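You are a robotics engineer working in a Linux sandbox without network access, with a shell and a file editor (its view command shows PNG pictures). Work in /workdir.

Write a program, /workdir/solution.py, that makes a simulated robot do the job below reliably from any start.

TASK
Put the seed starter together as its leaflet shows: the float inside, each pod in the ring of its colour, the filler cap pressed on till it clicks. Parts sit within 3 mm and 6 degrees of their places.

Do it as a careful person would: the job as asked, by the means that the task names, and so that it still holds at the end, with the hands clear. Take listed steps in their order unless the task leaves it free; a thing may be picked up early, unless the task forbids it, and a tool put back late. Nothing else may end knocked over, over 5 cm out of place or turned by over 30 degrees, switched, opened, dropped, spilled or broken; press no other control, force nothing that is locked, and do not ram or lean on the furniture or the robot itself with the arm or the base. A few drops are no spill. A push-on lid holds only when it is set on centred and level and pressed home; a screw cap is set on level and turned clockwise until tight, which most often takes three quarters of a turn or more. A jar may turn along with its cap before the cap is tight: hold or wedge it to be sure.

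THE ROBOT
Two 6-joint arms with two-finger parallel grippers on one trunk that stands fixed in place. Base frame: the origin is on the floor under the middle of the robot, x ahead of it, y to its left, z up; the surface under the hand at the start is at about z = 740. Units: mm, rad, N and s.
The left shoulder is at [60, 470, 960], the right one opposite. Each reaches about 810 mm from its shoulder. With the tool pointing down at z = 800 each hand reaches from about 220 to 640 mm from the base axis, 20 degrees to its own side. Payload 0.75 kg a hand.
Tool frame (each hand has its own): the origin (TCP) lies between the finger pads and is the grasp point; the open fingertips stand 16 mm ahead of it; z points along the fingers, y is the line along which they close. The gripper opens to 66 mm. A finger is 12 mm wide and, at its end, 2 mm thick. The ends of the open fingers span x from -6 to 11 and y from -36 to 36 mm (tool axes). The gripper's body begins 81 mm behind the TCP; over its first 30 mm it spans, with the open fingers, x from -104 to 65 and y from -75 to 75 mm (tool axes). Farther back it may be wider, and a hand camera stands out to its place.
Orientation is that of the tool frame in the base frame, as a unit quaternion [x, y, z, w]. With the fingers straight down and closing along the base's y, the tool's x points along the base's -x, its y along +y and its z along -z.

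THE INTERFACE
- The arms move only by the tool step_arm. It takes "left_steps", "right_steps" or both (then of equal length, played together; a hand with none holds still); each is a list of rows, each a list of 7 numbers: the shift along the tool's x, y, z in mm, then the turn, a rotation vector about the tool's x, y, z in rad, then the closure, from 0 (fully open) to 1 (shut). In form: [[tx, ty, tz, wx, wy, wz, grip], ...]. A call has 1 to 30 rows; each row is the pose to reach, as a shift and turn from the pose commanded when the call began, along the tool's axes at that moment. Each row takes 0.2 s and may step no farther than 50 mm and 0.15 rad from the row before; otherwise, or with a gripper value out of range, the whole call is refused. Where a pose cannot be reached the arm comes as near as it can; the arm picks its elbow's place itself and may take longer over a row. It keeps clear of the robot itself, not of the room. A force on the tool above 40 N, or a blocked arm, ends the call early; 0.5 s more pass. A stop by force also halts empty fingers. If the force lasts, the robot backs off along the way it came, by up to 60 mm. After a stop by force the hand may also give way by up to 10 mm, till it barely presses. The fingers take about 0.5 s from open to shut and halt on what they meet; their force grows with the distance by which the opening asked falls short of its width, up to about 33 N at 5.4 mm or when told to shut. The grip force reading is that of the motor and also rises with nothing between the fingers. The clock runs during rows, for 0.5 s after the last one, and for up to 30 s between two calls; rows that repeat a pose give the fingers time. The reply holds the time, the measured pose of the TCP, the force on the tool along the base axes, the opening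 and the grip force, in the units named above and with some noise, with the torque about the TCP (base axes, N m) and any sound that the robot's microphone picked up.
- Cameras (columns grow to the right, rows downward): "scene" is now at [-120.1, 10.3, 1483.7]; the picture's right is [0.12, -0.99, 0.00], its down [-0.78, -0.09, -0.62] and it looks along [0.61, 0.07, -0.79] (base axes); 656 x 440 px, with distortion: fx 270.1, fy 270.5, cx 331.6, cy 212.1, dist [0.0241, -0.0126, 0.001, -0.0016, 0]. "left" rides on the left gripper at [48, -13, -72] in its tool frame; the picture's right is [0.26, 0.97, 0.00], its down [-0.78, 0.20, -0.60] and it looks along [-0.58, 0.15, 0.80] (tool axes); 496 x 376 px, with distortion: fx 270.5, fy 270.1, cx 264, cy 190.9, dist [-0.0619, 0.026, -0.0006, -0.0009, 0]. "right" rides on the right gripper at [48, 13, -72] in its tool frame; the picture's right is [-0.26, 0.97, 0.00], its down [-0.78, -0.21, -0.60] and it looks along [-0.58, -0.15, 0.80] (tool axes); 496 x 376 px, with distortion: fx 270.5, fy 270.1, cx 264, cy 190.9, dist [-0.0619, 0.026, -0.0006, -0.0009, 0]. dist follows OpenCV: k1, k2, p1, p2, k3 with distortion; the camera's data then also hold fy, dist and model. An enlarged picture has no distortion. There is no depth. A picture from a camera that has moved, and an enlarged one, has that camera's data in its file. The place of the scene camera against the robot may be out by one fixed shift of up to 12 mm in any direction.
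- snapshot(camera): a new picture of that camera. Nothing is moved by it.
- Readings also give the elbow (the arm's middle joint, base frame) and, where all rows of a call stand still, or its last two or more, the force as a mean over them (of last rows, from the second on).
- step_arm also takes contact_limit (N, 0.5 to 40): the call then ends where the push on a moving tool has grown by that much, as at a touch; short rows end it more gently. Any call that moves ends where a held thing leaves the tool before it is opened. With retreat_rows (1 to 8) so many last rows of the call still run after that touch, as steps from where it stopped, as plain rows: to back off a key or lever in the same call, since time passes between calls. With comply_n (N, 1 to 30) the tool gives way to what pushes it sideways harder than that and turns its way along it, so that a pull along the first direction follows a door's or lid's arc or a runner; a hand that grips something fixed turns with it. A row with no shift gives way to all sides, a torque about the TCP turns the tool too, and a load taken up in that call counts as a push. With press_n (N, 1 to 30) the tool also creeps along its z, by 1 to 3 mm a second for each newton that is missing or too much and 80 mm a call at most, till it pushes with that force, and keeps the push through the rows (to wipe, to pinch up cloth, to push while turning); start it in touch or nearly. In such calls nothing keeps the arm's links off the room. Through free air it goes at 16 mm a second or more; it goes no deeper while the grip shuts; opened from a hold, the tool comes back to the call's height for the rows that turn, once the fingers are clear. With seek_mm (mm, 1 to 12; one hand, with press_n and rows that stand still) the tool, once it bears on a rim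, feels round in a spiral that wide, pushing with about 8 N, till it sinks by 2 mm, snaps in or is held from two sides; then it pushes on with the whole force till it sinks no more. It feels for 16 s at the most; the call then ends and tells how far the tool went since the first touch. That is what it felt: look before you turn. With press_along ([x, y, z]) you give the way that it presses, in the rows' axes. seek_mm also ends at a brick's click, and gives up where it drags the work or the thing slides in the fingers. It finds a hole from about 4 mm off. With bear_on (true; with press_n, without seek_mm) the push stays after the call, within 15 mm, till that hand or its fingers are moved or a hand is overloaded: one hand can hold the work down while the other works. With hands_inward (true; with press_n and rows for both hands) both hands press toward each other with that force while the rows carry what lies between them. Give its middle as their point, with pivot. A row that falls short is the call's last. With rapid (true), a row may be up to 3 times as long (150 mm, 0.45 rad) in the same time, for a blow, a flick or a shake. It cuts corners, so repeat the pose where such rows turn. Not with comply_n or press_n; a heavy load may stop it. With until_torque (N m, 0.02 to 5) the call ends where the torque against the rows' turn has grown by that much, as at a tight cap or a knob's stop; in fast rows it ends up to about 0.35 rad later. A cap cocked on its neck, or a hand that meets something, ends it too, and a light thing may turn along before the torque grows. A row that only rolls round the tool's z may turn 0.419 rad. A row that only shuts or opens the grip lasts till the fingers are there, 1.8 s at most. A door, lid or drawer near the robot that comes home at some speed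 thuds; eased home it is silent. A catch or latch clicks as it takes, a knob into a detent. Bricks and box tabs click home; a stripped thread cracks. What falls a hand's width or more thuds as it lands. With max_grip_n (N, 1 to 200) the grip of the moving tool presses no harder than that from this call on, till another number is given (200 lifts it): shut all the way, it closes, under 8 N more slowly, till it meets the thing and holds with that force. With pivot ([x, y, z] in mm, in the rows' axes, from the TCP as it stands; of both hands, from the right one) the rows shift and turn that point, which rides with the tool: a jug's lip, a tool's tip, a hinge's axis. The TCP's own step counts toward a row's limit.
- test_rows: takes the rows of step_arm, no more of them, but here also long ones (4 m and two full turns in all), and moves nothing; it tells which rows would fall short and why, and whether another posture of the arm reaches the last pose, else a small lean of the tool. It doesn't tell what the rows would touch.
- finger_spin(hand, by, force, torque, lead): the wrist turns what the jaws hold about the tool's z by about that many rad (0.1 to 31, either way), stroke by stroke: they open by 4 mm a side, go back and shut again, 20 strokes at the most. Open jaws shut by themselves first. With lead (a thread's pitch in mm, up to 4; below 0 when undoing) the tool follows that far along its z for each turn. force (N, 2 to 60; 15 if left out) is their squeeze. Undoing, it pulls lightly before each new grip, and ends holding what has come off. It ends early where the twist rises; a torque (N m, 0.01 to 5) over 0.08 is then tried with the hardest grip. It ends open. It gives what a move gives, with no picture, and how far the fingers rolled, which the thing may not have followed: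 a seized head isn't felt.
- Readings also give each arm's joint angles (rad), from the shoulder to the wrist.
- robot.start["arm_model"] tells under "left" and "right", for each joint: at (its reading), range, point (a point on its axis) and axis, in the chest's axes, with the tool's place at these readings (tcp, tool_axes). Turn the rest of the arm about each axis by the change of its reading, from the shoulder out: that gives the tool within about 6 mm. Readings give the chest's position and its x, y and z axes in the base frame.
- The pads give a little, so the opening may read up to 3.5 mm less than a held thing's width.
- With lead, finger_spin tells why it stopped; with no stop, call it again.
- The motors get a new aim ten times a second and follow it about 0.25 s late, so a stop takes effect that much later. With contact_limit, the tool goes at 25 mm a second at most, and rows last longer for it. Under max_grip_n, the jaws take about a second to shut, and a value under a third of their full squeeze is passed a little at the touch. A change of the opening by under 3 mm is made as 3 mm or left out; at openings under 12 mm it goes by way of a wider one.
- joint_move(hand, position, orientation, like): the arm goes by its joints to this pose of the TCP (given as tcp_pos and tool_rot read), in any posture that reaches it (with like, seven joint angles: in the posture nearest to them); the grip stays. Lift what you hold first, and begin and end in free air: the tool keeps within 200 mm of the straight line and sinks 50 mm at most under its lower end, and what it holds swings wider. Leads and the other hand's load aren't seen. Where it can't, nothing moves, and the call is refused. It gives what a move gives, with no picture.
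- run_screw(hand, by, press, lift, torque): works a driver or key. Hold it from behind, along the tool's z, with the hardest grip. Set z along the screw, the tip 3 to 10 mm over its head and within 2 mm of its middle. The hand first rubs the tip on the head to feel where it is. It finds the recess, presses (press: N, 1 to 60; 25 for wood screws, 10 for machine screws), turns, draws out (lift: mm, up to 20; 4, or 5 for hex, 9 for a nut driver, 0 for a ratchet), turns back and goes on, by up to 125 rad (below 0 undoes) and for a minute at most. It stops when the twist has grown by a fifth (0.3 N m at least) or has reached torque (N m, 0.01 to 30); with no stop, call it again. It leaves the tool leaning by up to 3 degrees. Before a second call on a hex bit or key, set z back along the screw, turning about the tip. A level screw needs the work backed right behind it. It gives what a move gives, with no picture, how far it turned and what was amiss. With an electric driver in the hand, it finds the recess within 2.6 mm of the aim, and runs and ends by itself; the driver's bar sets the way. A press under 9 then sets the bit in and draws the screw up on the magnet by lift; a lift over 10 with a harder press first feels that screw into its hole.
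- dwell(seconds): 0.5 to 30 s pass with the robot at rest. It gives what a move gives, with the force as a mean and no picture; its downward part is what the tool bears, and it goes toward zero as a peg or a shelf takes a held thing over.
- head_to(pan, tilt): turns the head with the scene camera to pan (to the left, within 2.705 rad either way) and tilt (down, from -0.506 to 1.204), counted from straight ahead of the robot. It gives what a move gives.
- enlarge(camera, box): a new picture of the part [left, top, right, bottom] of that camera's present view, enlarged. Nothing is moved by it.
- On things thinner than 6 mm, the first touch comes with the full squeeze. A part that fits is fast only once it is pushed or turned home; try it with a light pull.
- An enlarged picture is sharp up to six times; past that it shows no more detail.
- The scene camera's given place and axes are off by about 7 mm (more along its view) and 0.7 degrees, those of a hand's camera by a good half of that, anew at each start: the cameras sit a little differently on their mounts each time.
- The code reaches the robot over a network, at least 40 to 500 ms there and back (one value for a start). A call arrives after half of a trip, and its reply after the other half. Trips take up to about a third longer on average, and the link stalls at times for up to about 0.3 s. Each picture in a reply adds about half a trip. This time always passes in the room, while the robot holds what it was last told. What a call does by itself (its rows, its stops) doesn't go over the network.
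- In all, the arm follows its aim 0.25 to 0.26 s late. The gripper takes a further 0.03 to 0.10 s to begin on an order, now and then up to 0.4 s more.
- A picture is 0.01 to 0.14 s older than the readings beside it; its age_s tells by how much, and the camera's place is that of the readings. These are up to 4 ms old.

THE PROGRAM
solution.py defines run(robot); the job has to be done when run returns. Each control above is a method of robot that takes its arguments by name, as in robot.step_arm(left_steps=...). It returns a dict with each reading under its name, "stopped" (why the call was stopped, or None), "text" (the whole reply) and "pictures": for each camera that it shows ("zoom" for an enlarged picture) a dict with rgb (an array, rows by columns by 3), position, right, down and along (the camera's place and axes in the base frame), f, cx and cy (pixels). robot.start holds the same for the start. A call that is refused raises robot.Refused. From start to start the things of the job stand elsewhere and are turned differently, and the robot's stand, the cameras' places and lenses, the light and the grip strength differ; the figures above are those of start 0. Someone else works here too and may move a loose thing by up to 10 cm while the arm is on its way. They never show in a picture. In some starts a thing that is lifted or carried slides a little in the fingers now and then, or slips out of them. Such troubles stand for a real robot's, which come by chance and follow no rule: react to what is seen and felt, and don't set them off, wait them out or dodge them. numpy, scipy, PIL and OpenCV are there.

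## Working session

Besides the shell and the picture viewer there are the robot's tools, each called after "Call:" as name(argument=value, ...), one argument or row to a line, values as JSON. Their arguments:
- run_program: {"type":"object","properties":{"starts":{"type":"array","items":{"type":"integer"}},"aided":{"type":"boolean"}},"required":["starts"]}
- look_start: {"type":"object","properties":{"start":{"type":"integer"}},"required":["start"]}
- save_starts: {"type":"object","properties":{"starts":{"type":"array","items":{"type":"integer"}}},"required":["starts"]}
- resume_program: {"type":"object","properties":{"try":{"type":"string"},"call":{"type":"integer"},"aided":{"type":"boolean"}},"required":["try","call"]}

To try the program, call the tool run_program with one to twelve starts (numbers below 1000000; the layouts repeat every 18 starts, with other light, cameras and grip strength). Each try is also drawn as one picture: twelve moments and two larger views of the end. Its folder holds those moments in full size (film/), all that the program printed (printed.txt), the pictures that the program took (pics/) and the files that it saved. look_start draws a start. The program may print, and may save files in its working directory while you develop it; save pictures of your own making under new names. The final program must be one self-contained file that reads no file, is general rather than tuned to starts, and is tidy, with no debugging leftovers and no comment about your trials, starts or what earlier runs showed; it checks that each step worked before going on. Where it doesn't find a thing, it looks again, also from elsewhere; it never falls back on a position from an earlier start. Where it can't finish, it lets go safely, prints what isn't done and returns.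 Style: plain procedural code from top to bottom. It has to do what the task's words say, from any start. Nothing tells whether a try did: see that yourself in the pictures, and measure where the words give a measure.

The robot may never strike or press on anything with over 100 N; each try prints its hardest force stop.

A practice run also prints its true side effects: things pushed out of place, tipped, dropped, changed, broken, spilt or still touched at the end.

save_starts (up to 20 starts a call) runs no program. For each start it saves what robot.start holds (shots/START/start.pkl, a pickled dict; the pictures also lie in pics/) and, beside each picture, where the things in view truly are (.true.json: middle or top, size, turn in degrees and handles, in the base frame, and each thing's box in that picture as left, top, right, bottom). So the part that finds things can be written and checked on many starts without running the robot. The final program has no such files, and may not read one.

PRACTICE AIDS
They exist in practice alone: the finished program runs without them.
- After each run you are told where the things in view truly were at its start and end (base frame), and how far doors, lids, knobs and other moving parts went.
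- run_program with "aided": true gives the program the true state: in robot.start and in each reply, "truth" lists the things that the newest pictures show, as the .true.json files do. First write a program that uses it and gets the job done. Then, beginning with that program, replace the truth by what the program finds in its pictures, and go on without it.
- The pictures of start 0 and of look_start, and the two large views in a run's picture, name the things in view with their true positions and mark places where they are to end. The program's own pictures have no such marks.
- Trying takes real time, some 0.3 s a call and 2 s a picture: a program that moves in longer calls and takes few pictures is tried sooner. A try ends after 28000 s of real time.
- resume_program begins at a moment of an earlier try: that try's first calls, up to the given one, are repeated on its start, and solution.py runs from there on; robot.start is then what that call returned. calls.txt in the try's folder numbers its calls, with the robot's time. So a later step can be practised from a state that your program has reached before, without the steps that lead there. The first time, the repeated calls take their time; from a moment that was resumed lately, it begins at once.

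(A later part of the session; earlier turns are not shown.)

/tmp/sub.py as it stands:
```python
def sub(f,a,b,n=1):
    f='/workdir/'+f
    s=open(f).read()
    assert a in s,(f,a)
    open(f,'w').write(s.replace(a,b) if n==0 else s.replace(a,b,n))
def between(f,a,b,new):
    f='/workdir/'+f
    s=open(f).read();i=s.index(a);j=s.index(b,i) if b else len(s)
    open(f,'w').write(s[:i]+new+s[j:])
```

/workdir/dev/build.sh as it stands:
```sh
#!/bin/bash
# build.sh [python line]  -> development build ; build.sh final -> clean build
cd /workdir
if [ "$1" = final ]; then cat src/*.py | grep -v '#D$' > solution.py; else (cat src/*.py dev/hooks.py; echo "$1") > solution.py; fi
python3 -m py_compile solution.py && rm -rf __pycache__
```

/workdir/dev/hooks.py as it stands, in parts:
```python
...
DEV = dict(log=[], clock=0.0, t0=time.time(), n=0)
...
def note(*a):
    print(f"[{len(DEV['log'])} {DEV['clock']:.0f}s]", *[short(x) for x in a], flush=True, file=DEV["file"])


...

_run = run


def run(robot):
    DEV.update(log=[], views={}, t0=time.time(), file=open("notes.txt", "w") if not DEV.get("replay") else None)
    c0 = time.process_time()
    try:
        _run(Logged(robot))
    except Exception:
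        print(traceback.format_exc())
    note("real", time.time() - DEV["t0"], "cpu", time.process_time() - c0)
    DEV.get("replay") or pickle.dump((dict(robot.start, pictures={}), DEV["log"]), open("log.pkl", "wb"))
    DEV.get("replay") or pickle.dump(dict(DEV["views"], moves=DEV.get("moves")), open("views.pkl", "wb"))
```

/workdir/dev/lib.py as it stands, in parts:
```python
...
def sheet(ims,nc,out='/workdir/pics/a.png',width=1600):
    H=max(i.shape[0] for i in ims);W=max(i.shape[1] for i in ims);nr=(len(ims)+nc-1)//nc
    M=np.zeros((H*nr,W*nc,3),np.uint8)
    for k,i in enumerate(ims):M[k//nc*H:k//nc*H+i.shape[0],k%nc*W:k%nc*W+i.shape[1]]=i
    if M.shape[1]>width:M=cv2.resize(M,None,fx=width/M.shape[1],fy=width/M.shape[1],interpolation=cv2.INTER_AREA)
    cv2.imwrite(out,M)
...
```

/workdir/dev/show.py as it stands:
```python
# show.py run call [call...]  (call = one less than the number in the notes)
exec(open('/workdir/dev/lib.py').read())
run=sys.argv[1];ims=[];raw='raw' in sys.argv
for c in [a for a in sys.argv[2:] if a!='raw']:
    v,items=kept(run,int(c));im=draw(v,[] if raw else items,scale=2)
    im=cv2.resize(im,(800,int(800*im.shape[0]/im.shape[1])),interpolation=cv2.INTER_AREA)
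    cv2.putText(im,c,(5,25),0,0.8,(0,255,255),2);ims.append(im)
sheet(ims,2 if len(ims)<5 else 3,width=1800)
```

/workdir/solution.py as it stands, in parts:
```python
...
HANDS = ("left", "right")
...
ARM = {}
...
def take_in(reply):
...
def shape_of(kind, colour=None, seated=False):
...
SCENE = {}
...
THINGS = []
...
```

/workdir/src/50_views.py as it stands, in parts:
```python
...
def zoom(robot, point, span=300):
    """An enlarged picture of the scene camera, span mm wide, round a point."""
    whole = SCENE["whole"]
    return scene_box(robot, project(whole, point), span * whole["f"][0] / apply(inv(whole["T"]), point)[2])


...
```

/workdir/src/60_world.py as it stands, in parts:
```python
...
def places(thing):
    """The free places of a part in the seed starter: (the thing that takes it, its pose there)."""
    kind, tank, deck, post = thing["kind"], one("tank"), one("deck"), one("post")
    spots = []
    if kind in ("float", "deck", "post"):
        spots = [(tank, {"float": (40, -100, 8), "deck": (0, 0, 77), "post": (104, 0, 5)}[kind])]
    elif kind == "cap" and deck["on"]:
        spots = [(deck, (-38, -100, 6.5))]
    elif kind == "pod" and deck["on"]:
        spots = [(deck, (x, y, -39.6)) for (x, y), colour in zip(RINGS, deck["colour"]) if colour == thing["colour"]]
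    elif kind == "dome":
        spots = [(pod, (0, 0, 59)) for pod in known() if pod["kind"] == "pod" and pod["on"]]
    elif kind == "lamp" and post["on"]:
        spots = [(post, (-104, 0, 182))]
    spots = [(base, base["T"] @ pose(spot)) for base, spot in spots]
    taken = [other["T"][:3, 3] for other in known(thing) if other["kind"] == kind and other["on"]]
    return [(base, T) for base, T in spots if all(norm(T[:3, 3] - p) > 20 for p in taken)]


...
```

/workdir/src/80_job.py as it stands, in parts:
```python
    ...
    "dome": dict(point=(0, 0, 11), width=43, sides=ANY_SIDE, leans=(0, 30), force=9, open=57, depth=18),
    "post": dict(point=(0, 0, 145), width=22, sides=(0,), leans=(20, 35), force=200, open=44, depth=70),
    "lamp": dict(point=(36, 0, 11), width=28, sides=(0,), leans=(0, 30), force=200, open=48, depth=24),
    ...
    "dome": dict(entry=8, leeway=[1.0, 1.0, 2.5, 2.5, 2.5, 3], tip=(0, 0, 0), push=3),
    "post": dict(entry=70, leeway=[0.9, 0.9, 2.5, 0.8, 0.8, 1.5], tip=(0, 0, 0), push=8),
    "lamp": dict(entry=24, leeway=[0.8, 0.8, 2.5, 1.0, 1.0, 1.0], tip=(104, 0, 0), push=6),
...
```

```bash
cd /workdir; grep -v "found\|settle\|locate\|mount\|travel\|look_at\|assembly" runs/015_start20/notes.txt | cut -c1-300 | sed 's/(0.00 0)/-/g'
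```

```text
[19 232s] level [0.0 0.0 5.6 0.3 0.2 0.0]
[19 232s] rings (red blue yellow yellow red blue)
[19 232s] ===== pod
[19 232s] plan red pod [615.3 -186.1 746.8] 4.92 right 35.00
[26 253s] shut red pod 43.00 11.70
[30 259s] observe [0.2 0.1 -0.1 0.1 0.2 0.4] [0.6 1.1 -2.1 0.4 -0.1 -0.0] [0.0 -0.0 -0.0 0.0 0.0 0.0] [-0.2 0.0 0.4 0.1 -0.0 0.0] ((0.83 218) (0.55 6) (0.40 29) (0.87 678) (0.68 73) (0.76 394)) sd [0.6 0.5 0.7 0.5 0.4 2.0]
[34 264s] observe [0.3 0.7 0.3 -0.1 -0.1 0.2] [-0.1 -0.0 -0.0 -0.0 0.1 -0.0] [0.0 -0.0 -0.0 -0.0 0.0 -0.0] [-0.1 -0.0 0.2 0.0 -0.0 0.0] ((0.83 218) (0.29 2) (0.43 58) (0.89 648) (1.00 116) (0.78 344)) sd [0.3 0.3 0.3 0.4 0.3 2.0]
[34 264s] lined [-0.3 -0.7 2.7 0.3 -0.5 -0.3]
[35 267s] enter (2.30 35.91 0.14) [1.0 0.9 2.5]
[36 270s] down (1.23 -0.58 0.43) [0.3 0.3 8.5]
[38 270s] observe [0.2 -0.9 -0.1 -0.2 -0.3 -0.4] [-0.5 0.2 0.2 0.5 0.3 -0.0] [0.3 0.1 -0.0 0.0 0.0 -0.1] [-0.9 0.0 0.2 0.0 0.0 0.2] ((0.83 116) - (0.63 189) (0.90 461) (0.95 103) (0.77 273)) sd [0.6 0.7 0.3 0.5 0.5 2.0]
[38 270s] seen 0.53 -0.63 0.34
[42 277s] left [0.3 0.5 -0.7 0.4 0.0 -1.1]
[49 283s] ===== pod
[49 283s] plan yellow pod [613.8 -254.7 747.4] 5.56 right 30.00
[57 300s] shut yellow pod 43.00 12.90
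[61 308s] observe [-0.2 -0.1 0.2 0.1 -0.0 0.0] [0.4 1.4 0.2 1.2 0.0 0.0] [0.1 0.1 -0.0 -0.0 0.0 -0.0] [-0.0 -0.1 -0.0 -0.0 0.0 -0.1] ((0.68 181) - (0.77 242) (0.98 123) (0.93 122) (0.95 168)) sd [0.4 0.3 0.5 0.2 0.3 2.0]
[64 311s] observe [0.6 -0.6 -1.1 -0.0 -0.1 -0.2] [-0.4 -0.2 0.0 -0.1 0.3 0.0] [0.0 -0.1 0.1 0.0 0.0 -0.0] [-0.2 0.1 0.2 0.0 0.1 0.0] ((0.72 191) - (0.81 271) (1.00 74) (0.93 125) (0.95 146)) sd [0.4 0.2 0.3 0.2 0.3 2.0]
[64 311s] lined [-1.7 0.1 1.7 0.1 -0.2 0.1]
[65 315s] enter (2.06 35.70 0.27) [0.7 1.5 1.4]
[66 317s] down (1.21 -1.62 0.99) [-2.0 -1.5 6.5]
[68 317s] observe [1.1 -0.2 1.5 -0.2 0.0 -0.2] [0.1 -0.0 0.0 0.1 -0.2 0.0] [0.1 -0.0 0.0 -0.0 0.0 0.0] [0.1 0.2 -0.0 -0.0 0.0 -0.0] ((0.84 120) - (0.74 277) - (0.81 132) (0.98 54)) sd [0.7 0.5 0.3 0.4 0.4 2.0]
[68 317s] seen 0.59 -0.03 0.73
[72 324s] left [-0.7 0.8 0.5 0.3 0.4 -0.9]
[79 330s] ===== dome
[79 330s] plan dome [365.3 -344.0 740.0] 4.97 right 30.00
[87 350s] shut dome 42.40 7.50
[91 359s] observe [-0.1 -1.3 0.3 0.6 0.2 0.2] [0.2 -0.2 0.4 -0.0 -1.0 0.0] [-0.1 0.0 -0.1 -0.0 -0.0 0.0] [-0.1 -1.2 0.3 0.3 0.0 0.0] ((0.82 105) - (0.84 83) (0.93 60) (0.62 130) (0.69 941)) sd [0.4 0.4 0.4 0.8 0.9 2.0]
[96 365s] observe [0.4 -0.2 -0.6 0.0 -0.0 -0.0] [-0.1 0.1 -0.1 0.3 0.4 0.0] [-0.1 0.1 -0.0 -0.0 -0.0 0.0] [0.2 -0.1 -0.1 -0.1 0.1 0.0] ((0.86 111) - (0.69 39) (0.94 19) (0.64 236) (0.70 866)) sd [0.2 0.3 0.3 0.8 0.9 2.0]
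[96 365s] lined [-0.8 -0.1 -0.1 -0.4 -0.7 -0.1]
[97 368s] enter (1.60 0.66 0.14) [-1.2 -3.0 4.4]
[98 370s] down (1.87 0.27 0.14) [0.6 3.0 5.4]
[100 370s] observe [0.0 -0.1 -0.2 -0.2 -0.2 -0.1] [0.0 -0.1 0.4 -0.1 -0.2 -0.0] [0.2 -0.1 0.1 0.0 0.0 -0.1] [1.7 0.9 0.1 -0.3 0.4 0.0] ((0.80 101) - (0.88 28) - (0.62 249) (0.72 812)) sd [0.3 0.4 0.4 0.9 0.9 2.0]
[100 370s] seen 0.82 0.31 0.89
[104 377s] left [-1.3 1.3 0.7 -0.5 0.2 -0.2]
[111 383s] ===== dome
[111 383s] plan dome [354.1 -248.8 739.9] 6.12 right 25.00
[119 402s] shut dome 42.40 7.60
[123 410s] observe [0.5 -0.8 0.5 0.4 0.4 0.4] [0.4 0.2 -7.3 -1.0 -1.0 -0.1] [0.1 0.0 -0.0 -0.0 -0.0 -0.0] [0.9 -0.6 0.0 0.3 0.2 0.0] ((0.76 99) - (0.84 85) (0.79 11) (0.62 218) (0.80 456)) sd [0.3 0.5 0.4 1.1 1.0 2.0]
[127 414s] observe [0.5 0.0 -0.3 0.1 0.0 -0.1] [0.1 -0.1 0.0 -0.2 -0.6 0.0] [-0.1 0.0 -0.0 -0.0 -0.0 0.0] [0.1 -0.1 0.0 -0.0 -0.0 -0.0] ((0.77 100) - (0.58 26) - (0.59 233) (0.80 414)) sd [0.3 0.4 0.5 1.0 1.0 2.0]
[127 414s] lined [-1.1 0.1 -0.3 -0.2 0.6 0.4]
[128 418s] enter (1.94 0.43 0.39) [-0.3 0.9 4.4]
[129 419s] down (1.84 -0.07 0.23) [1.1 3.4 4.6]
[131 419s] observe [0.3 -0.1 -0.5 -0.1 -0.2 -0.1] [-0.1 -0.2 0.3 -0.6 0.3 0.0] [-0.1 0.0 0.0 0.0 -0.0 0.0] [1.1 -0.3 0.0 0.1 0.4 0.0] ((0.70 91) - (1.00 23) - (0.71 277) (0.80 383)) sd [0.3 0.4 0.5 1.1 1.0 2.0]
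[131 419s] seen 1.24 -0.33 1.08
[135 426s] left [-0.9 -0.4 -0.1 -0.6 1.3 -0.1]
[142 432s] ===== post
[142 432s] plan post [664.1 -384.9 745.9] 3.62 right 35.00
[152 451s] shut post 21.30 20.30
[156 458s] observe [1.5 -0.0 0.9 0.0 -0.2 -0.1] [1.8 -0.4 0.3 -0.2 -0.9 -1.3] [0.0 -0.0 -0.0 -0.0 0.0 -0.0] [0.0 0.0 -0.0 -0.0 0.0 -0.0] ((0.83 134) (0.99 73) - (0.68 1296) - -) sd [1.6 0.2 1.9 0.2 0.7 0.5]
[160 462s] observe [0.1 -0.8 0.2 0.1 -0.0 -0.1] [-0.3 -0.0 0.1 0.0 0.2 -0.7] [-0.0 -0.0 0.0 -0.0 0.0 -0.0] [0.0 0.0 -0.0 -0.0 0.0 -0.0] ((0.82 136) (0.99 66) - (0.69 1308) - -) sd [1.1 0.2 1.3 0.2 0.5 0.5]
[160 462s] lined [-0.1 0.3 0.6 -0.7 -0.5 1.2]
[161 466s] enter (2.27 63.03 0.30) [1.1 0.3 -0.8]
[162 469s] down (13.11 -2.42 3.48) [-0.3 -0.5 17.8]
[164 469s] observe [-0.3 0.1 0.3 0.1 0.1 -0.0] [16.0 -2.8 -0.1 -1.1 -4.9 0.8] [0.0 -0.0 0.1 -0.0 -0.0 0.0] [0.0 -0.0 0.0 -0.0 -0.0 0.0] ((0.53 92) - (0.63 119) (0.67 1131) - -) sd [2.1 0.7 0.9 0.5 1.0 1.3]
[164 469s] seen 1.79 -3.41 1.84
[165 476s] down (17.35 -13.29 4.65) [-1.2 -7.9 10.1]
[167 476s] observe [-0.7 1.0 1.3 0.3 0.2 -0.0] [6.6 1.8 1.5 0.5 -2.4 0.6] [0.0 -0.0 0.0 -0.0 -0.0 -0.0] [0.0 -0.0 0.0 -0.0 -0.0 -0.0] ((0.38 61) - (0.59 177) (0.68 1210) - -) sd [2.1 0.7 0.9 0.5 0.8 1.4]
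[167 476s] real 249.35 cpu 27.23
```

```bash
cd /workdir; python3 dev/show.py 015_start20 154 155 158 159 162 163; grep "^\[1[4-6]" runs/015_start20/notes.txt | grep "settle\|look_at\|locate\|travel"| cut -c1-200
```

```text
[142 432s] travel right [626.5 -386.7 952.1] height 952.07 spare 0 (203 26)
[144 440s] locate 1 [0.5 -0.5 4.3 0.5 -0.4 -2.6] 0.95 159
[144 440s] look_at post [-1.8 -1.4 0.8 0.1 0.5 -0.2] [-0.6 -1.3 -0.9 0.1 -0.1 -1.1] ((0.96 133) (0.96 26))
[146 443s] look_at post [-1.6 -1.7 -1.4 -0.3 0.2 0.0] [0.2 -0.4 -0.8 -0.3 0.1 2.0] ((0.93 163) (0.79 38))
[146 443s]   settle [2.8 0.3 -0.2 -0.0 0.1 2.1]
[147 444s]   settle [-0.4 -0.2 1.4 0.9 0.5 0.4]
[149 446s] look_at post [1.1 -1.1 1.1 -0.2 0.5 0.7] [0.5 -0.6 0.3 -0.3 0.0 -1.3] ((0.90 173) (0.73 53))
[149 446s]   settle [-0.9 1.9 0.8 -0.2 -0.3 -2.0]
[150 448s]   settle [-2.6 -0.9 -0.8 -0.1 0.1 -0.9]
[151 449s]   settle [-0.6 -0.3 0.6 -0.3 -0.6 -0.4]
[153 453s] travel right [416.8 21.2 996.2] height 1020.75 spare 0 (9 19)
[156 458s] locate 1 [-1.3 4.1 -8.4 -0.9 0.6 2.3] 0.82 251
[157 461s]   settle [-0.1 1.9 7.1 0.6 -0.3 -0.0]
[158 462s]   settle [-0.3 -0.5 0.9 -0.5 -0.3 0.4]
[164 469s] locate 1 [-0.9 0.1 -1.2 -0.3 0.1 -0.5] 0.72 228
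```

View /workdir/pics/a.png

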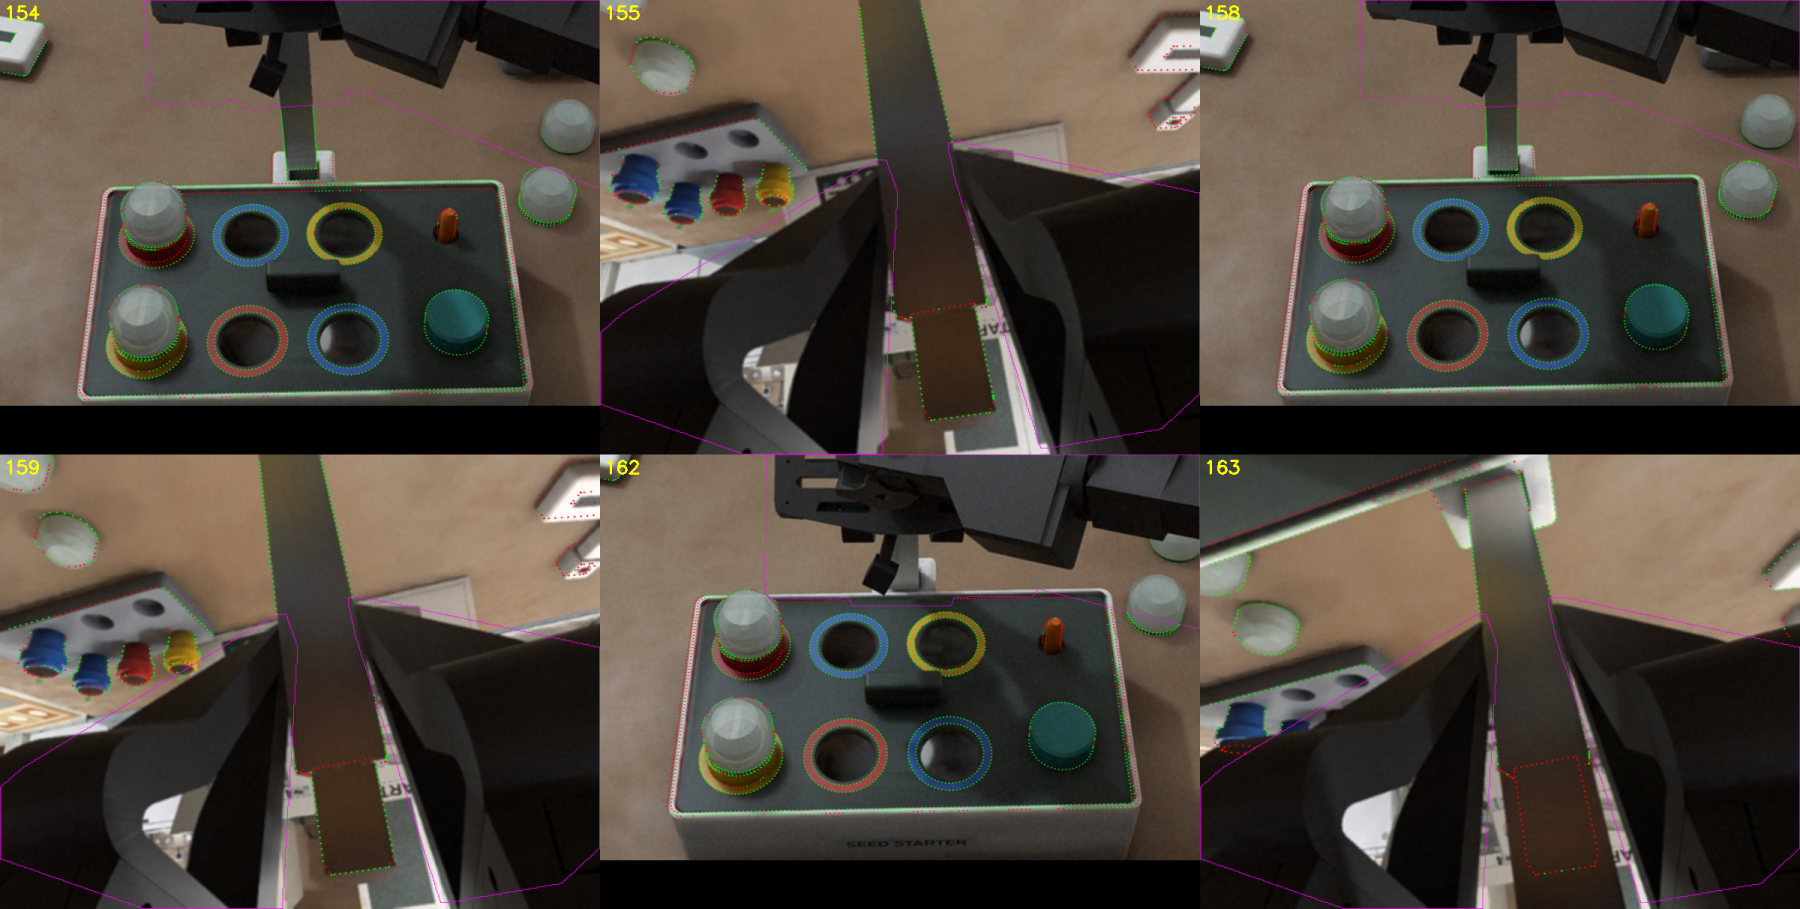

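```bash
cd /workdir; ls pics | head -50; ls runs/015_start20 runs/015_start20/film; cat runs/015_start20/printed.txt | tail -5 | cut -c1-300; cat shots/0/pics/000_scene.true.json | python3 -c "
import json,sys
for t in json.load(sys.stdin)[:20] if True else []:print(t)" 2>&1 | cut -c1-250 | head -20
```

```text
a.png
all0.png
all1.png
b.png
runs/015_start20:
calls.txt
film
film.png
log.pkl
notes.txt
pics
printed.txt
solution.py
views.pkl

runs/015_start20/film:
00_0s.png
01_25s.png
02_49s.png
03_84s.png
04_111s.png
05_143s.png
06_167s.png
07_210s.png
08_259s.png
09_324s.png
10_404s.png
11_478s.png
    ~~~~~~~^^^^^^^^^^^^^^^^^^^
  File "solution.py", line 1241, in observe
    raise Setback(f"the {name_of(thing)} is not seen in the hand")
<run_path>.Setback: the post is not seen in the hand

Traceback (most recent call last):
  File "<string>", line 3, in <module>
    for t in json.load(sys.stdin)[:20] if True else []:print(t)
             ~~~~~~~~~~~~~~~~~~~~^^^^^
KeyError: slice(None, 20, None)
```

View /workdir/runs/015_start20/film.png

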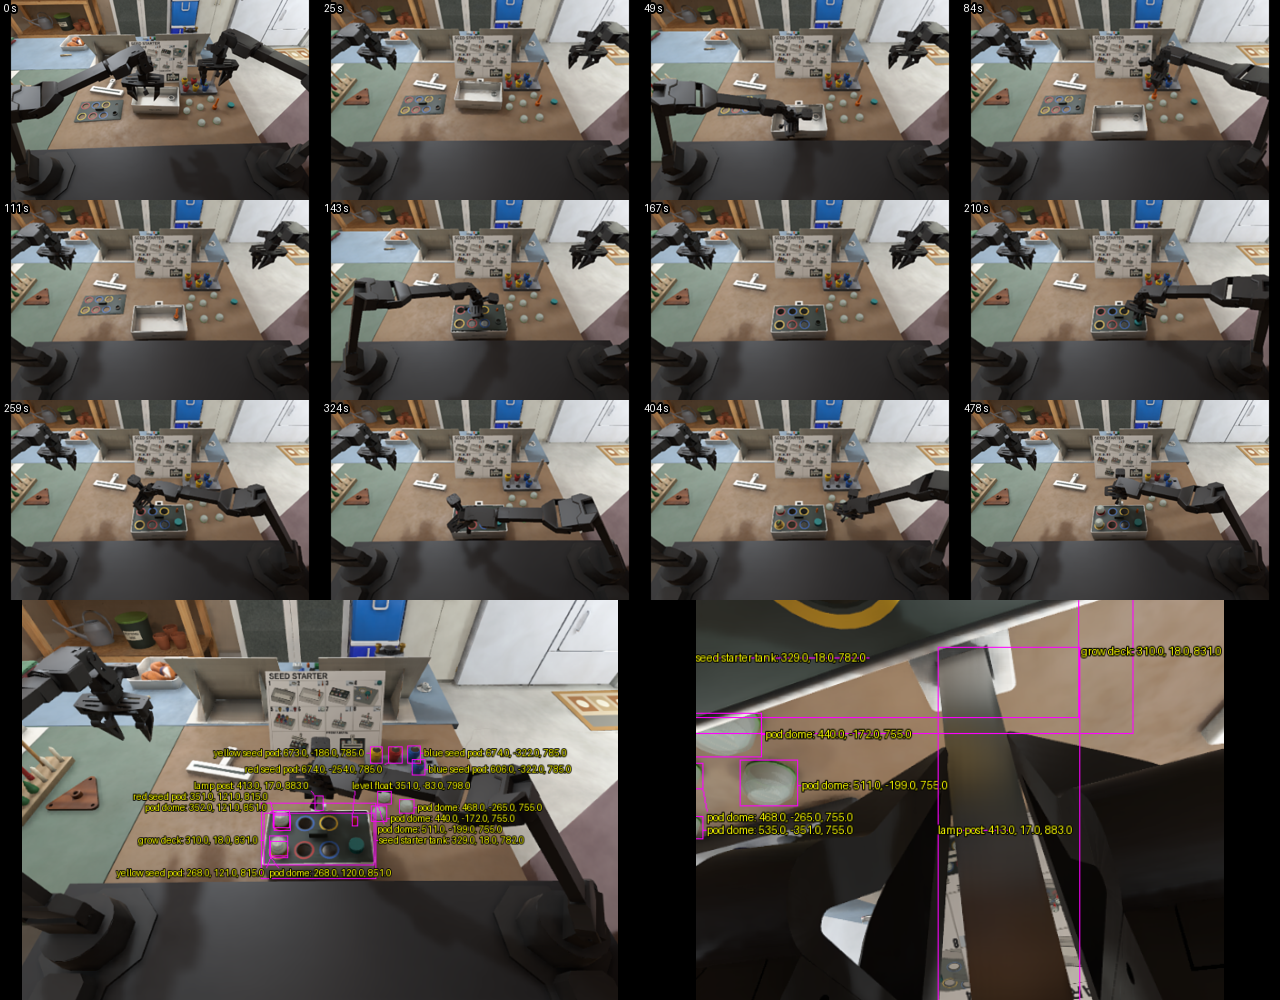

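```bash
cd /workdir; ls runs/00[1-4]*/pics | head -80; python3 -c "
import json;d=json.load(open('shots/0/pics/000_scene.true.json'));print(type(d),list(d)[:5]);print(str(d)[:900])"
```

```text
runs/002_start0/pics:
000_left.json
000_left.png
000_right.json
000_right.png
000_scene.json
000_scene.png
001_zoom.json
001_zoom.png
002_zoom.json
002_zoom.png
003_zoom.json
003_zoom.png
004_zoom.json
004_zoom.png

runs/003_start0/pics:
000_left.json
000_left.png
000_right.json
000_right.png
000_scene.json
000_scene.png
003_scene.json
003_scene.png
004_zoom.json
004_zoom.png
005_zoom.json
005_zoom.png
006_zoom.json
006_zoom.png
007_zoom.json
007_zoom.png
008_zoom.json
008_zoom.png
009_zoom.json
009_zoom.png
010_zoom.json
010_zoom.png
011_zoom.json
011_zoom.png
012_zoom.json
012_zoom.png

runs/004_start0/pics:
000_left.json
000_left.png
000_right.json
000_right.png
000_scene.json
000_scene.png
003_scene.json
003_scene.png
004_zoom.json
004_zoom.png
005_zoom.json
005_zoom.png
006_zoom.json
006_zoom.png
007_zoom.json
007_zoom.png
008_zoom.json
008_zoom.png
010_left.json
010_left.png
011_right.json
011_right.png
013_left.json
013_left.png
014_right.json
014_right.png
017_left.json
017_left.png
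018_right.json
018_right.png
020_left.json
020_left.png
021_right.json
021_right.png
023_left.json
<class 'dict'> ['time_s', 'things']
{'time_s': 0.0, 'things': [{'name': 'seed starter tank', 'centre': [515.0, 39.0, 782.0], 'size': [290.0, 208.0, 85.0], 'yaw': -92.0, 'tilt': 0, 'foot_top_z': [740.0, 825.0], 'box': [296, 167, 389, 229]}, {'name': 'level float', 'centre': [514.0, -439.0, 790.0], 'size': [28.0, 28.0, 100.0], 'yaw': -103.0, 'tilt': 0, 'foot_top_z': [740.0, 840.0], 'box': [478, 194, 497, 217]}, {'name': 'grow deck', 'centre': [448.0, 371.0, 754.0], 'size': [280.0, 160.0, 28.0], 'yaw': -72.0, 'tilt': 0, 'foot_top_z': [740.0, 768.0], 'box': [205, 185, 290, 232]}, {'name': 'red seed pod', 'centre': [667.0, -244.0, 785.0], 'size': [44.0, 44.0, 77.0], 'yaw': -94.0, 'tilt': 0, 'foot_top_z': [747.0, 824.0], 'box': [418, 161, 431, 176]}, {'name': 'pod dome', 'centre': [453.0, -148.0, 755.0], 'size': [43.0, 43.0, 31.0], 'yaw': -92.0, 'tilt': 0, 'foot_top_z': [740.0, 771.0], 'box': [391, 211, 405, 226]}, {'name': 'blu
```

```bash
cd /workdir; python3 - <<'E'
import cv2,glob
exec(open('/workdir/dev/lib.py').read())
ims=[cv2.imread(f) for f in sorted(glob.glob('runs/002_start0/pics/*zoom.png'))]
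print([i.shape for i in ims])
sheet(ims,2,width=1800)
E
```

```text
[(444, 656, 3), (444, 656, 3), (444, 656, 3), (444, 656, 3)]
```

View /workdir/pics/a.png

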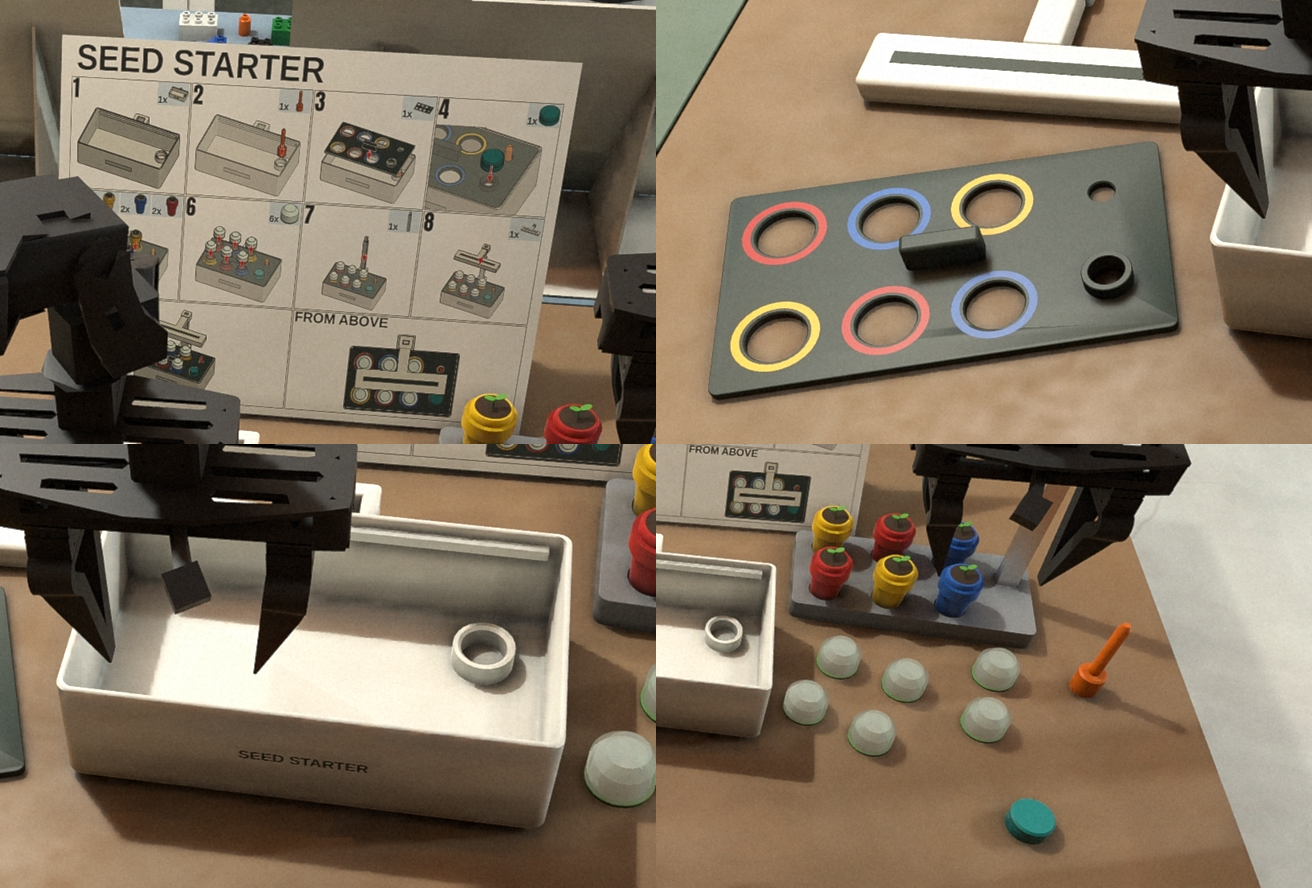

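```bash
cd /workdir; python3 - <<'E'
exec(open('/tmp/sub.py').read())
sub('src/60_world.py','"post": (104, 0, 5)','"post": (104, 0, 40)')
sub('src/80_job.py','open=44, depth=70','open=44, depth=35')
sub('src/80_job.py','"post": dict(entry=70','"post": dict(entry=35')
E
dev/build.sh 'DEV["limit"]=dict(pod=2,dome=2)
_fit_next=fit_next
def fit_next(robot,kind):
    if kind=="post":
        for off in (0,25):
            R=rz(0.9)@ry(0.25)@np.diag([-1,1,-1])
            cam=apply(one("tank")["T"],(104,0,215))+rz(0.9)@(-off,0,0)
            T=pose(cam-R@ARM["right"]["mount"][:3,3],R)
            note("strain",strain("right",T))
            travel(robot,"right",T)
            keep_picture(locate(robot,"right"),"right")
        park(robot,"right")
    _fit_next(robot,kind)
'; grep -n "enlarge" runs/015_start20/calls.txt | tail -14
```

```text
247:247 387.0 s enlarge
258:258 410.0 s enlarge
262:262 414.7 s enlarge
266:266 419.5 s enlarge
273:273 432.9 s enlarge
274:274 433.7 s enlarge
275:275 434.5 s enlarge
276:276 435.2 s enlarge
277:277 435.9 s enlarge
278:278 436.6 s enlarge
291:291 458.2 s enlarge
295:295 462.9 s enlarge
299:299 469.9 s enlarge
302:302 476.4 s enlarge
```

Call:
resume_program(
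  try="015_start20",
  call=272,
)

```text
start 20: the program ran to its end; ended at 483 s after 38 calls; force stops 0; side effects: ss tank is still touched; ss pod0 is still touched; ss dome2 is still touched; picture: runs/016_start20/film.png
truly, at the start (base frame, mm): seed starter tank middle [531.0, 20.0, 782.0], turned -94.0 degrees; level float middle [459.0, -356.0, 790.0], turned -73.0 degrees; grow deck middle [467.0, 386.0, 754.0], turned -88.0 degrees; red seed pod middle [676.0, -254.0, 785.0], turned -90.0 degrees; pod dome middle [440.0, -172.0, 755.0], turned -81.0 degrees; blue seed pod middle [608.0, -321.0, 785.0], turned -90.0 degrees; pod dome middle [349.0, -248.0, 755.0], turned -82.0 degrees; yellow seed pod middle [677.0, -186.0, 785.0], turned -90.0 degrees; pod dome middle [360.0, -343.0, 755.0], turned -69.0 degrees; yellow seed pod middle [608.0, -253.0, 785.0], turned -90.0 degrees; pod dome middle [511.0, -199.0, 755.0], turned -84.0 degrees; red seed pod middle [609.0, -185.0, 785.0], turned -90.0 degrees; pod dome middle [468.0, -265.0, 755.0], turned -75.0 degrees; blue seed pod middle [676.0, -322.0, 785.0], turned -90.0 degrees; pod dome middle [535.0, -351.0, 755.0], turned -118.0 degrees; lamp post middle [661.0, -385.0, 847.0], turned -90.0 degrees
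truly, at the end (base frame, mm): seed starter tank middle [305.0, 25.0, 782.0], turned -78.0 degrees; level float middle [346.0, -69.0, 798.0], turned 149.0 degrees; grow deck middle [286.0, 22.0, 831.0], turned -78.0 degrees; red seed pod middle [328.0, 127.0, 882.0], turned -23.0 degrees; pod dome middle [440.0, -172.0, 755.0], turned -81.0 degrees; blue seed pod middle [605.0, -324.0, 785.0], turned -89.0 degrees; pod dome middle [222.0, 113.0, 851.0], turned 23.0 degrees; yellow seed pod middle [670.0, -187.0, 785.0], turned -89.0 degrees; pod dome middle [293.0, 135.0, 857.0], turned 67.0 degrees; yellow seed pod middle [223.0, 114.0, 815.0], turned -37.0 degrees; red seed pod middle [305.0, 131.0, 815.0], turned -7.0 degrees; pod dome middle [468.0, -265.0, 755.0], turned -75.0 degrees; blue seed pod middle [673.0, -323.0, 785.0], turned -89.0 degrees; pod dome middle [535.0, -351.0, 755.0], turned -118.0 degrees; lamp post middle [660.0, -387.0, 847.0], turned -89.0 degrees; grow lamp middle [677.0, 368.0, 753.0], turned -103.0 degrees
Traceback (most recent call last):
  File "solution.py", line 1593, in run
    _run(Logged(robot))
    ~~~~^^^^^^^^^^^^^^^
  File "solution.py", line 1527, in run
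    fit_next(robot, undone()[0]["kind"])
    ~~~~~~~~^^^^^^^^^^^^^^^^^^^^^^^^^^^^
  File "solution.py", line 1611, in fit_next
    _fit_next(robot,kind)
    ~~~~~~~~~^^^^^^^^^^^^
  File "solution.py", line 1506, in fit_next
    return put_in(robot, hand, base, spot)
  File "solution.py", line 1401, in put_in
    line_up(robot, hand, base, spot)
    ~~~~~~~^^^^^^^^^^^^^^^^^^^^^^^^^
  File "solution.py", line 1373, in line_up
    observe(robot, hand, base)
    ~~~~~~~^^^^^^^^^^^^^^^^^^^
  File "solution.py", line 1241, in observe
    raise Setback(f"the {name_of(thing)} is not seen in the hand")
<run_path>.Setback: the red pod is not seen in the hand
```

```bash
cd /workdir; python3 - <<'E'
exec(open('/tmp/sub.py').read())
sub('dev/hooks.py','_run = run\n','''_survey = survey


def survey(robot, *a, **k):
    result = _survey(robot, *a, **k)
    DEV.setdefault("states", {})[DEV.get("base", 0) + len(DEV["log"])] = pickle.dumps(dict(
        things=[dict(t, shape=None) for t in THINGS if 0] or [(t["kind"], t["colour"], t["T"], [o is t["on"] for o in THINGS],
                 {a: b for a, b in t.items() if a not in ("kind", "colour", "T", "on", "shape")}) for t in THINGS],
        arm={h: dict(ARM[h], backdrop=0, held=None) for h in HANDS},
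        scene=dict(SCENE, whole=dict(SCENE["whole"], image=SCENE["whole"]["image"].shape, maps={}))))
    note("state", DEV.get("base", 0) + len(DEV["log"]))
    return result


def resume(base, text):
    import base64
    global begin, first_survey
    state = pickle.loads(base64.b64decode(text))
    DEV["base"] = base

    def begin(robot):
        ARM.update(state["arm"])
        SCENE.update(state["scene"])
        SCENE["whole"]["image"] = np.zeros(SCENE["whole"]["image"], np.float32)
        take_in(robot.start)

    def first_survey(robot):
        THINGS[:] = [dict(rest, kind=k, colour=c, T=T, on=None, shape=shape_of(k, c, any(on))) for k, c, T, on, rest in state["things"]]
        for t, s in zip(THINGS, state["things"]):
            t["on"] = THINGS[s[3].index(True)] if any(s[3]) else None


_run = run
''')
sub('dev/hooks.py','''moves=DEV.get("moves"))''','''moves=DEV.get("moves"), states=DEV.get("states"))''')
E
cat > dev/resume.py <<'E'
# resume.py RUN STATE [python line] -> builds a solution.py that starts from a saved state
import sys,pickle,base64,subprocess
S=pickle.load(open(f'/workdir/runs/{sys.argv[1]}/views.pkl','rb'))['states']
n=int(sys.argv[2]);assert n in S,list(S)
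subprocess.run(['/workdir/dev/build.sh',f'resume({n},{base64.b64encode(S[n])!r})\n'+(sys.argv[3] if len(sys.argv)>3 else '')])
print('resume at call',n)
E
dev/build.sh 'DEV["limit"]=dict(pod=0,dome=0);DEV["base"]=136
_fit_next=fit_next
def fit_next(robot,kind):
    if kind=="post":
        for off in (0,25):
            R=rz(0.9)@ry(0.25)@np.diag([-1,1,-1])
            cam=apply(one("tank")["T"],(104,0,215))+rz(0.9)@(-off,0,0)
            T=pose(cam-R@ARM["right"]["mount"][:3,3],R)
            note("strain",strain("right",T))
            travel(robot,"right",T)
            keep_picture(locate(robot,"right"),"right")
        park(robot,"right")
    _fit_next(robot,kind)
'
```

```text
(no output)
```

Call:
resume_program(
  try="014_start20",
  call=136,
)

```text
start 20: the program ran to its end; ended at 369 s after 100 calls; force stops 0; side effects: ss lamp is still touched; picture: runs/017_start20/film.png
truly, at the start (base frame, mm): seed starter tank middle [531.0, 20.0, 782.0], turned -94.0 degrees; level float middle [459.0, -356.0, 790.0], turned -73.0 degrees; grow deck middle [467.0, 386.0, 754.0], turned -88.0 degrees; red seed pod middle [676.0, -254.0, 785.0], turned -90.0 degrees; pod dome middle [440.0, -172.0, 755.0], turned -81.0 degrees; blue seed pod middle [608.0, -321.0, 785.0], turned -90.0 degrees; pod dome middle [349.0, -248.0, 755.0], turned -82.0 degrees; yellow seed pod middle [677.0, -186.0, 785.0], turned -90.0 degrees; pod dome middle [360.0, -343.0, 755.0], turned -69.0 degrees; yellow seed pod middle [608.0, -253.0, 785.0], turned -90.0 degrees; pod dome middle [511.0, -199.0, 755.0], turned -84.0 degrees; red seed pod middle [609.0, -185.0, 785.0], turned -90.0 degrees; pod dome middle [468.0, -265.0, 755.0], turned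 -75.0 degrees; blue seed pod middle [676.0, -322.0, 785.0], turned -90.0 degrees; pod dome middle [535.0, -351.0, 755.0], turned -118.0 degrees; lamp post middle [661.0, -385.0, 847.0], turned -90.0 degrees
truly, at the end (base frame, mm): seed starter tank middle [331.0, 19.0, 782.0], turned -89.0 degrees; level float middle [353.0, -82.0, 798.0], turned 138.0 degrees; grow deck middle [311.0, 18.0, 831.0], turned -89.0 degrees; red seed pod middle [676.0, -254.0, 785.0], turned -91.0 degrees; pod dome middle [440.0, -172.0, 755.0], turned -81.0 degrees; blue seed pod middle [607.0, -321.0, 785.0], turned -91.0 degrees; pod dome middle [349.0, -248.0, 755.0], turned -82.0 degrees; yellow seed pod middle [677.0, -186.0, 785.0], turned -91.0 degrees; pod dome middle [360.0, -343.0, 755.0], turned -69.0 degrees; yellow seed pod middle [608.0, -253.0, 785.0], turned -91.0 degrees; pod dome middle [511.0, -199.0, 755.0], turned -84.0 degrees; red seed pod middle [609.0, -185.0, 785.0], turned -91.0 degrees; pod dome middle [468.0, -265.0, 755.0], turned -75.0 degrees; blue seed pod middle [675.0, -322.0, 785.0], turned -91.0 degrees; pod dome middle [535.0, -351.0, 755.0], turned -118.0 degrees; lamp post middle [416.0, 20.0, 883.0], turned -89.0 degrees
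Traceback (most recent call last):
  File "solution.py", line 1625, in run
    _run(Logged(robot))
    ~~~~^^^^^^^^^^^^^^^
  File "solution.py", line 1527, in run
    fit_next(robot, undone()[0]["kind"])
    ~~~~~~~~^^^^^^^^^^^^^^^^^^^^^^^^^^^^
  File "solution.py", line 1643, in fit_next
    _fit_next(robot,kind)
    ~~~~~~~~~^^^^^^^^^^^^
  File "solution.py", line 1504, in fit_next
    take(robot, hand, thing, grasp)
    ~~~~^^^^^^^^^^^^^^^^^^^^^^^^^^^
  File "solution.py", line 1318, in take
    raise Setback(f"the fingers missed the {name_of(thing)}")
<run_path>.Setback: the fingers missed the lamp
```

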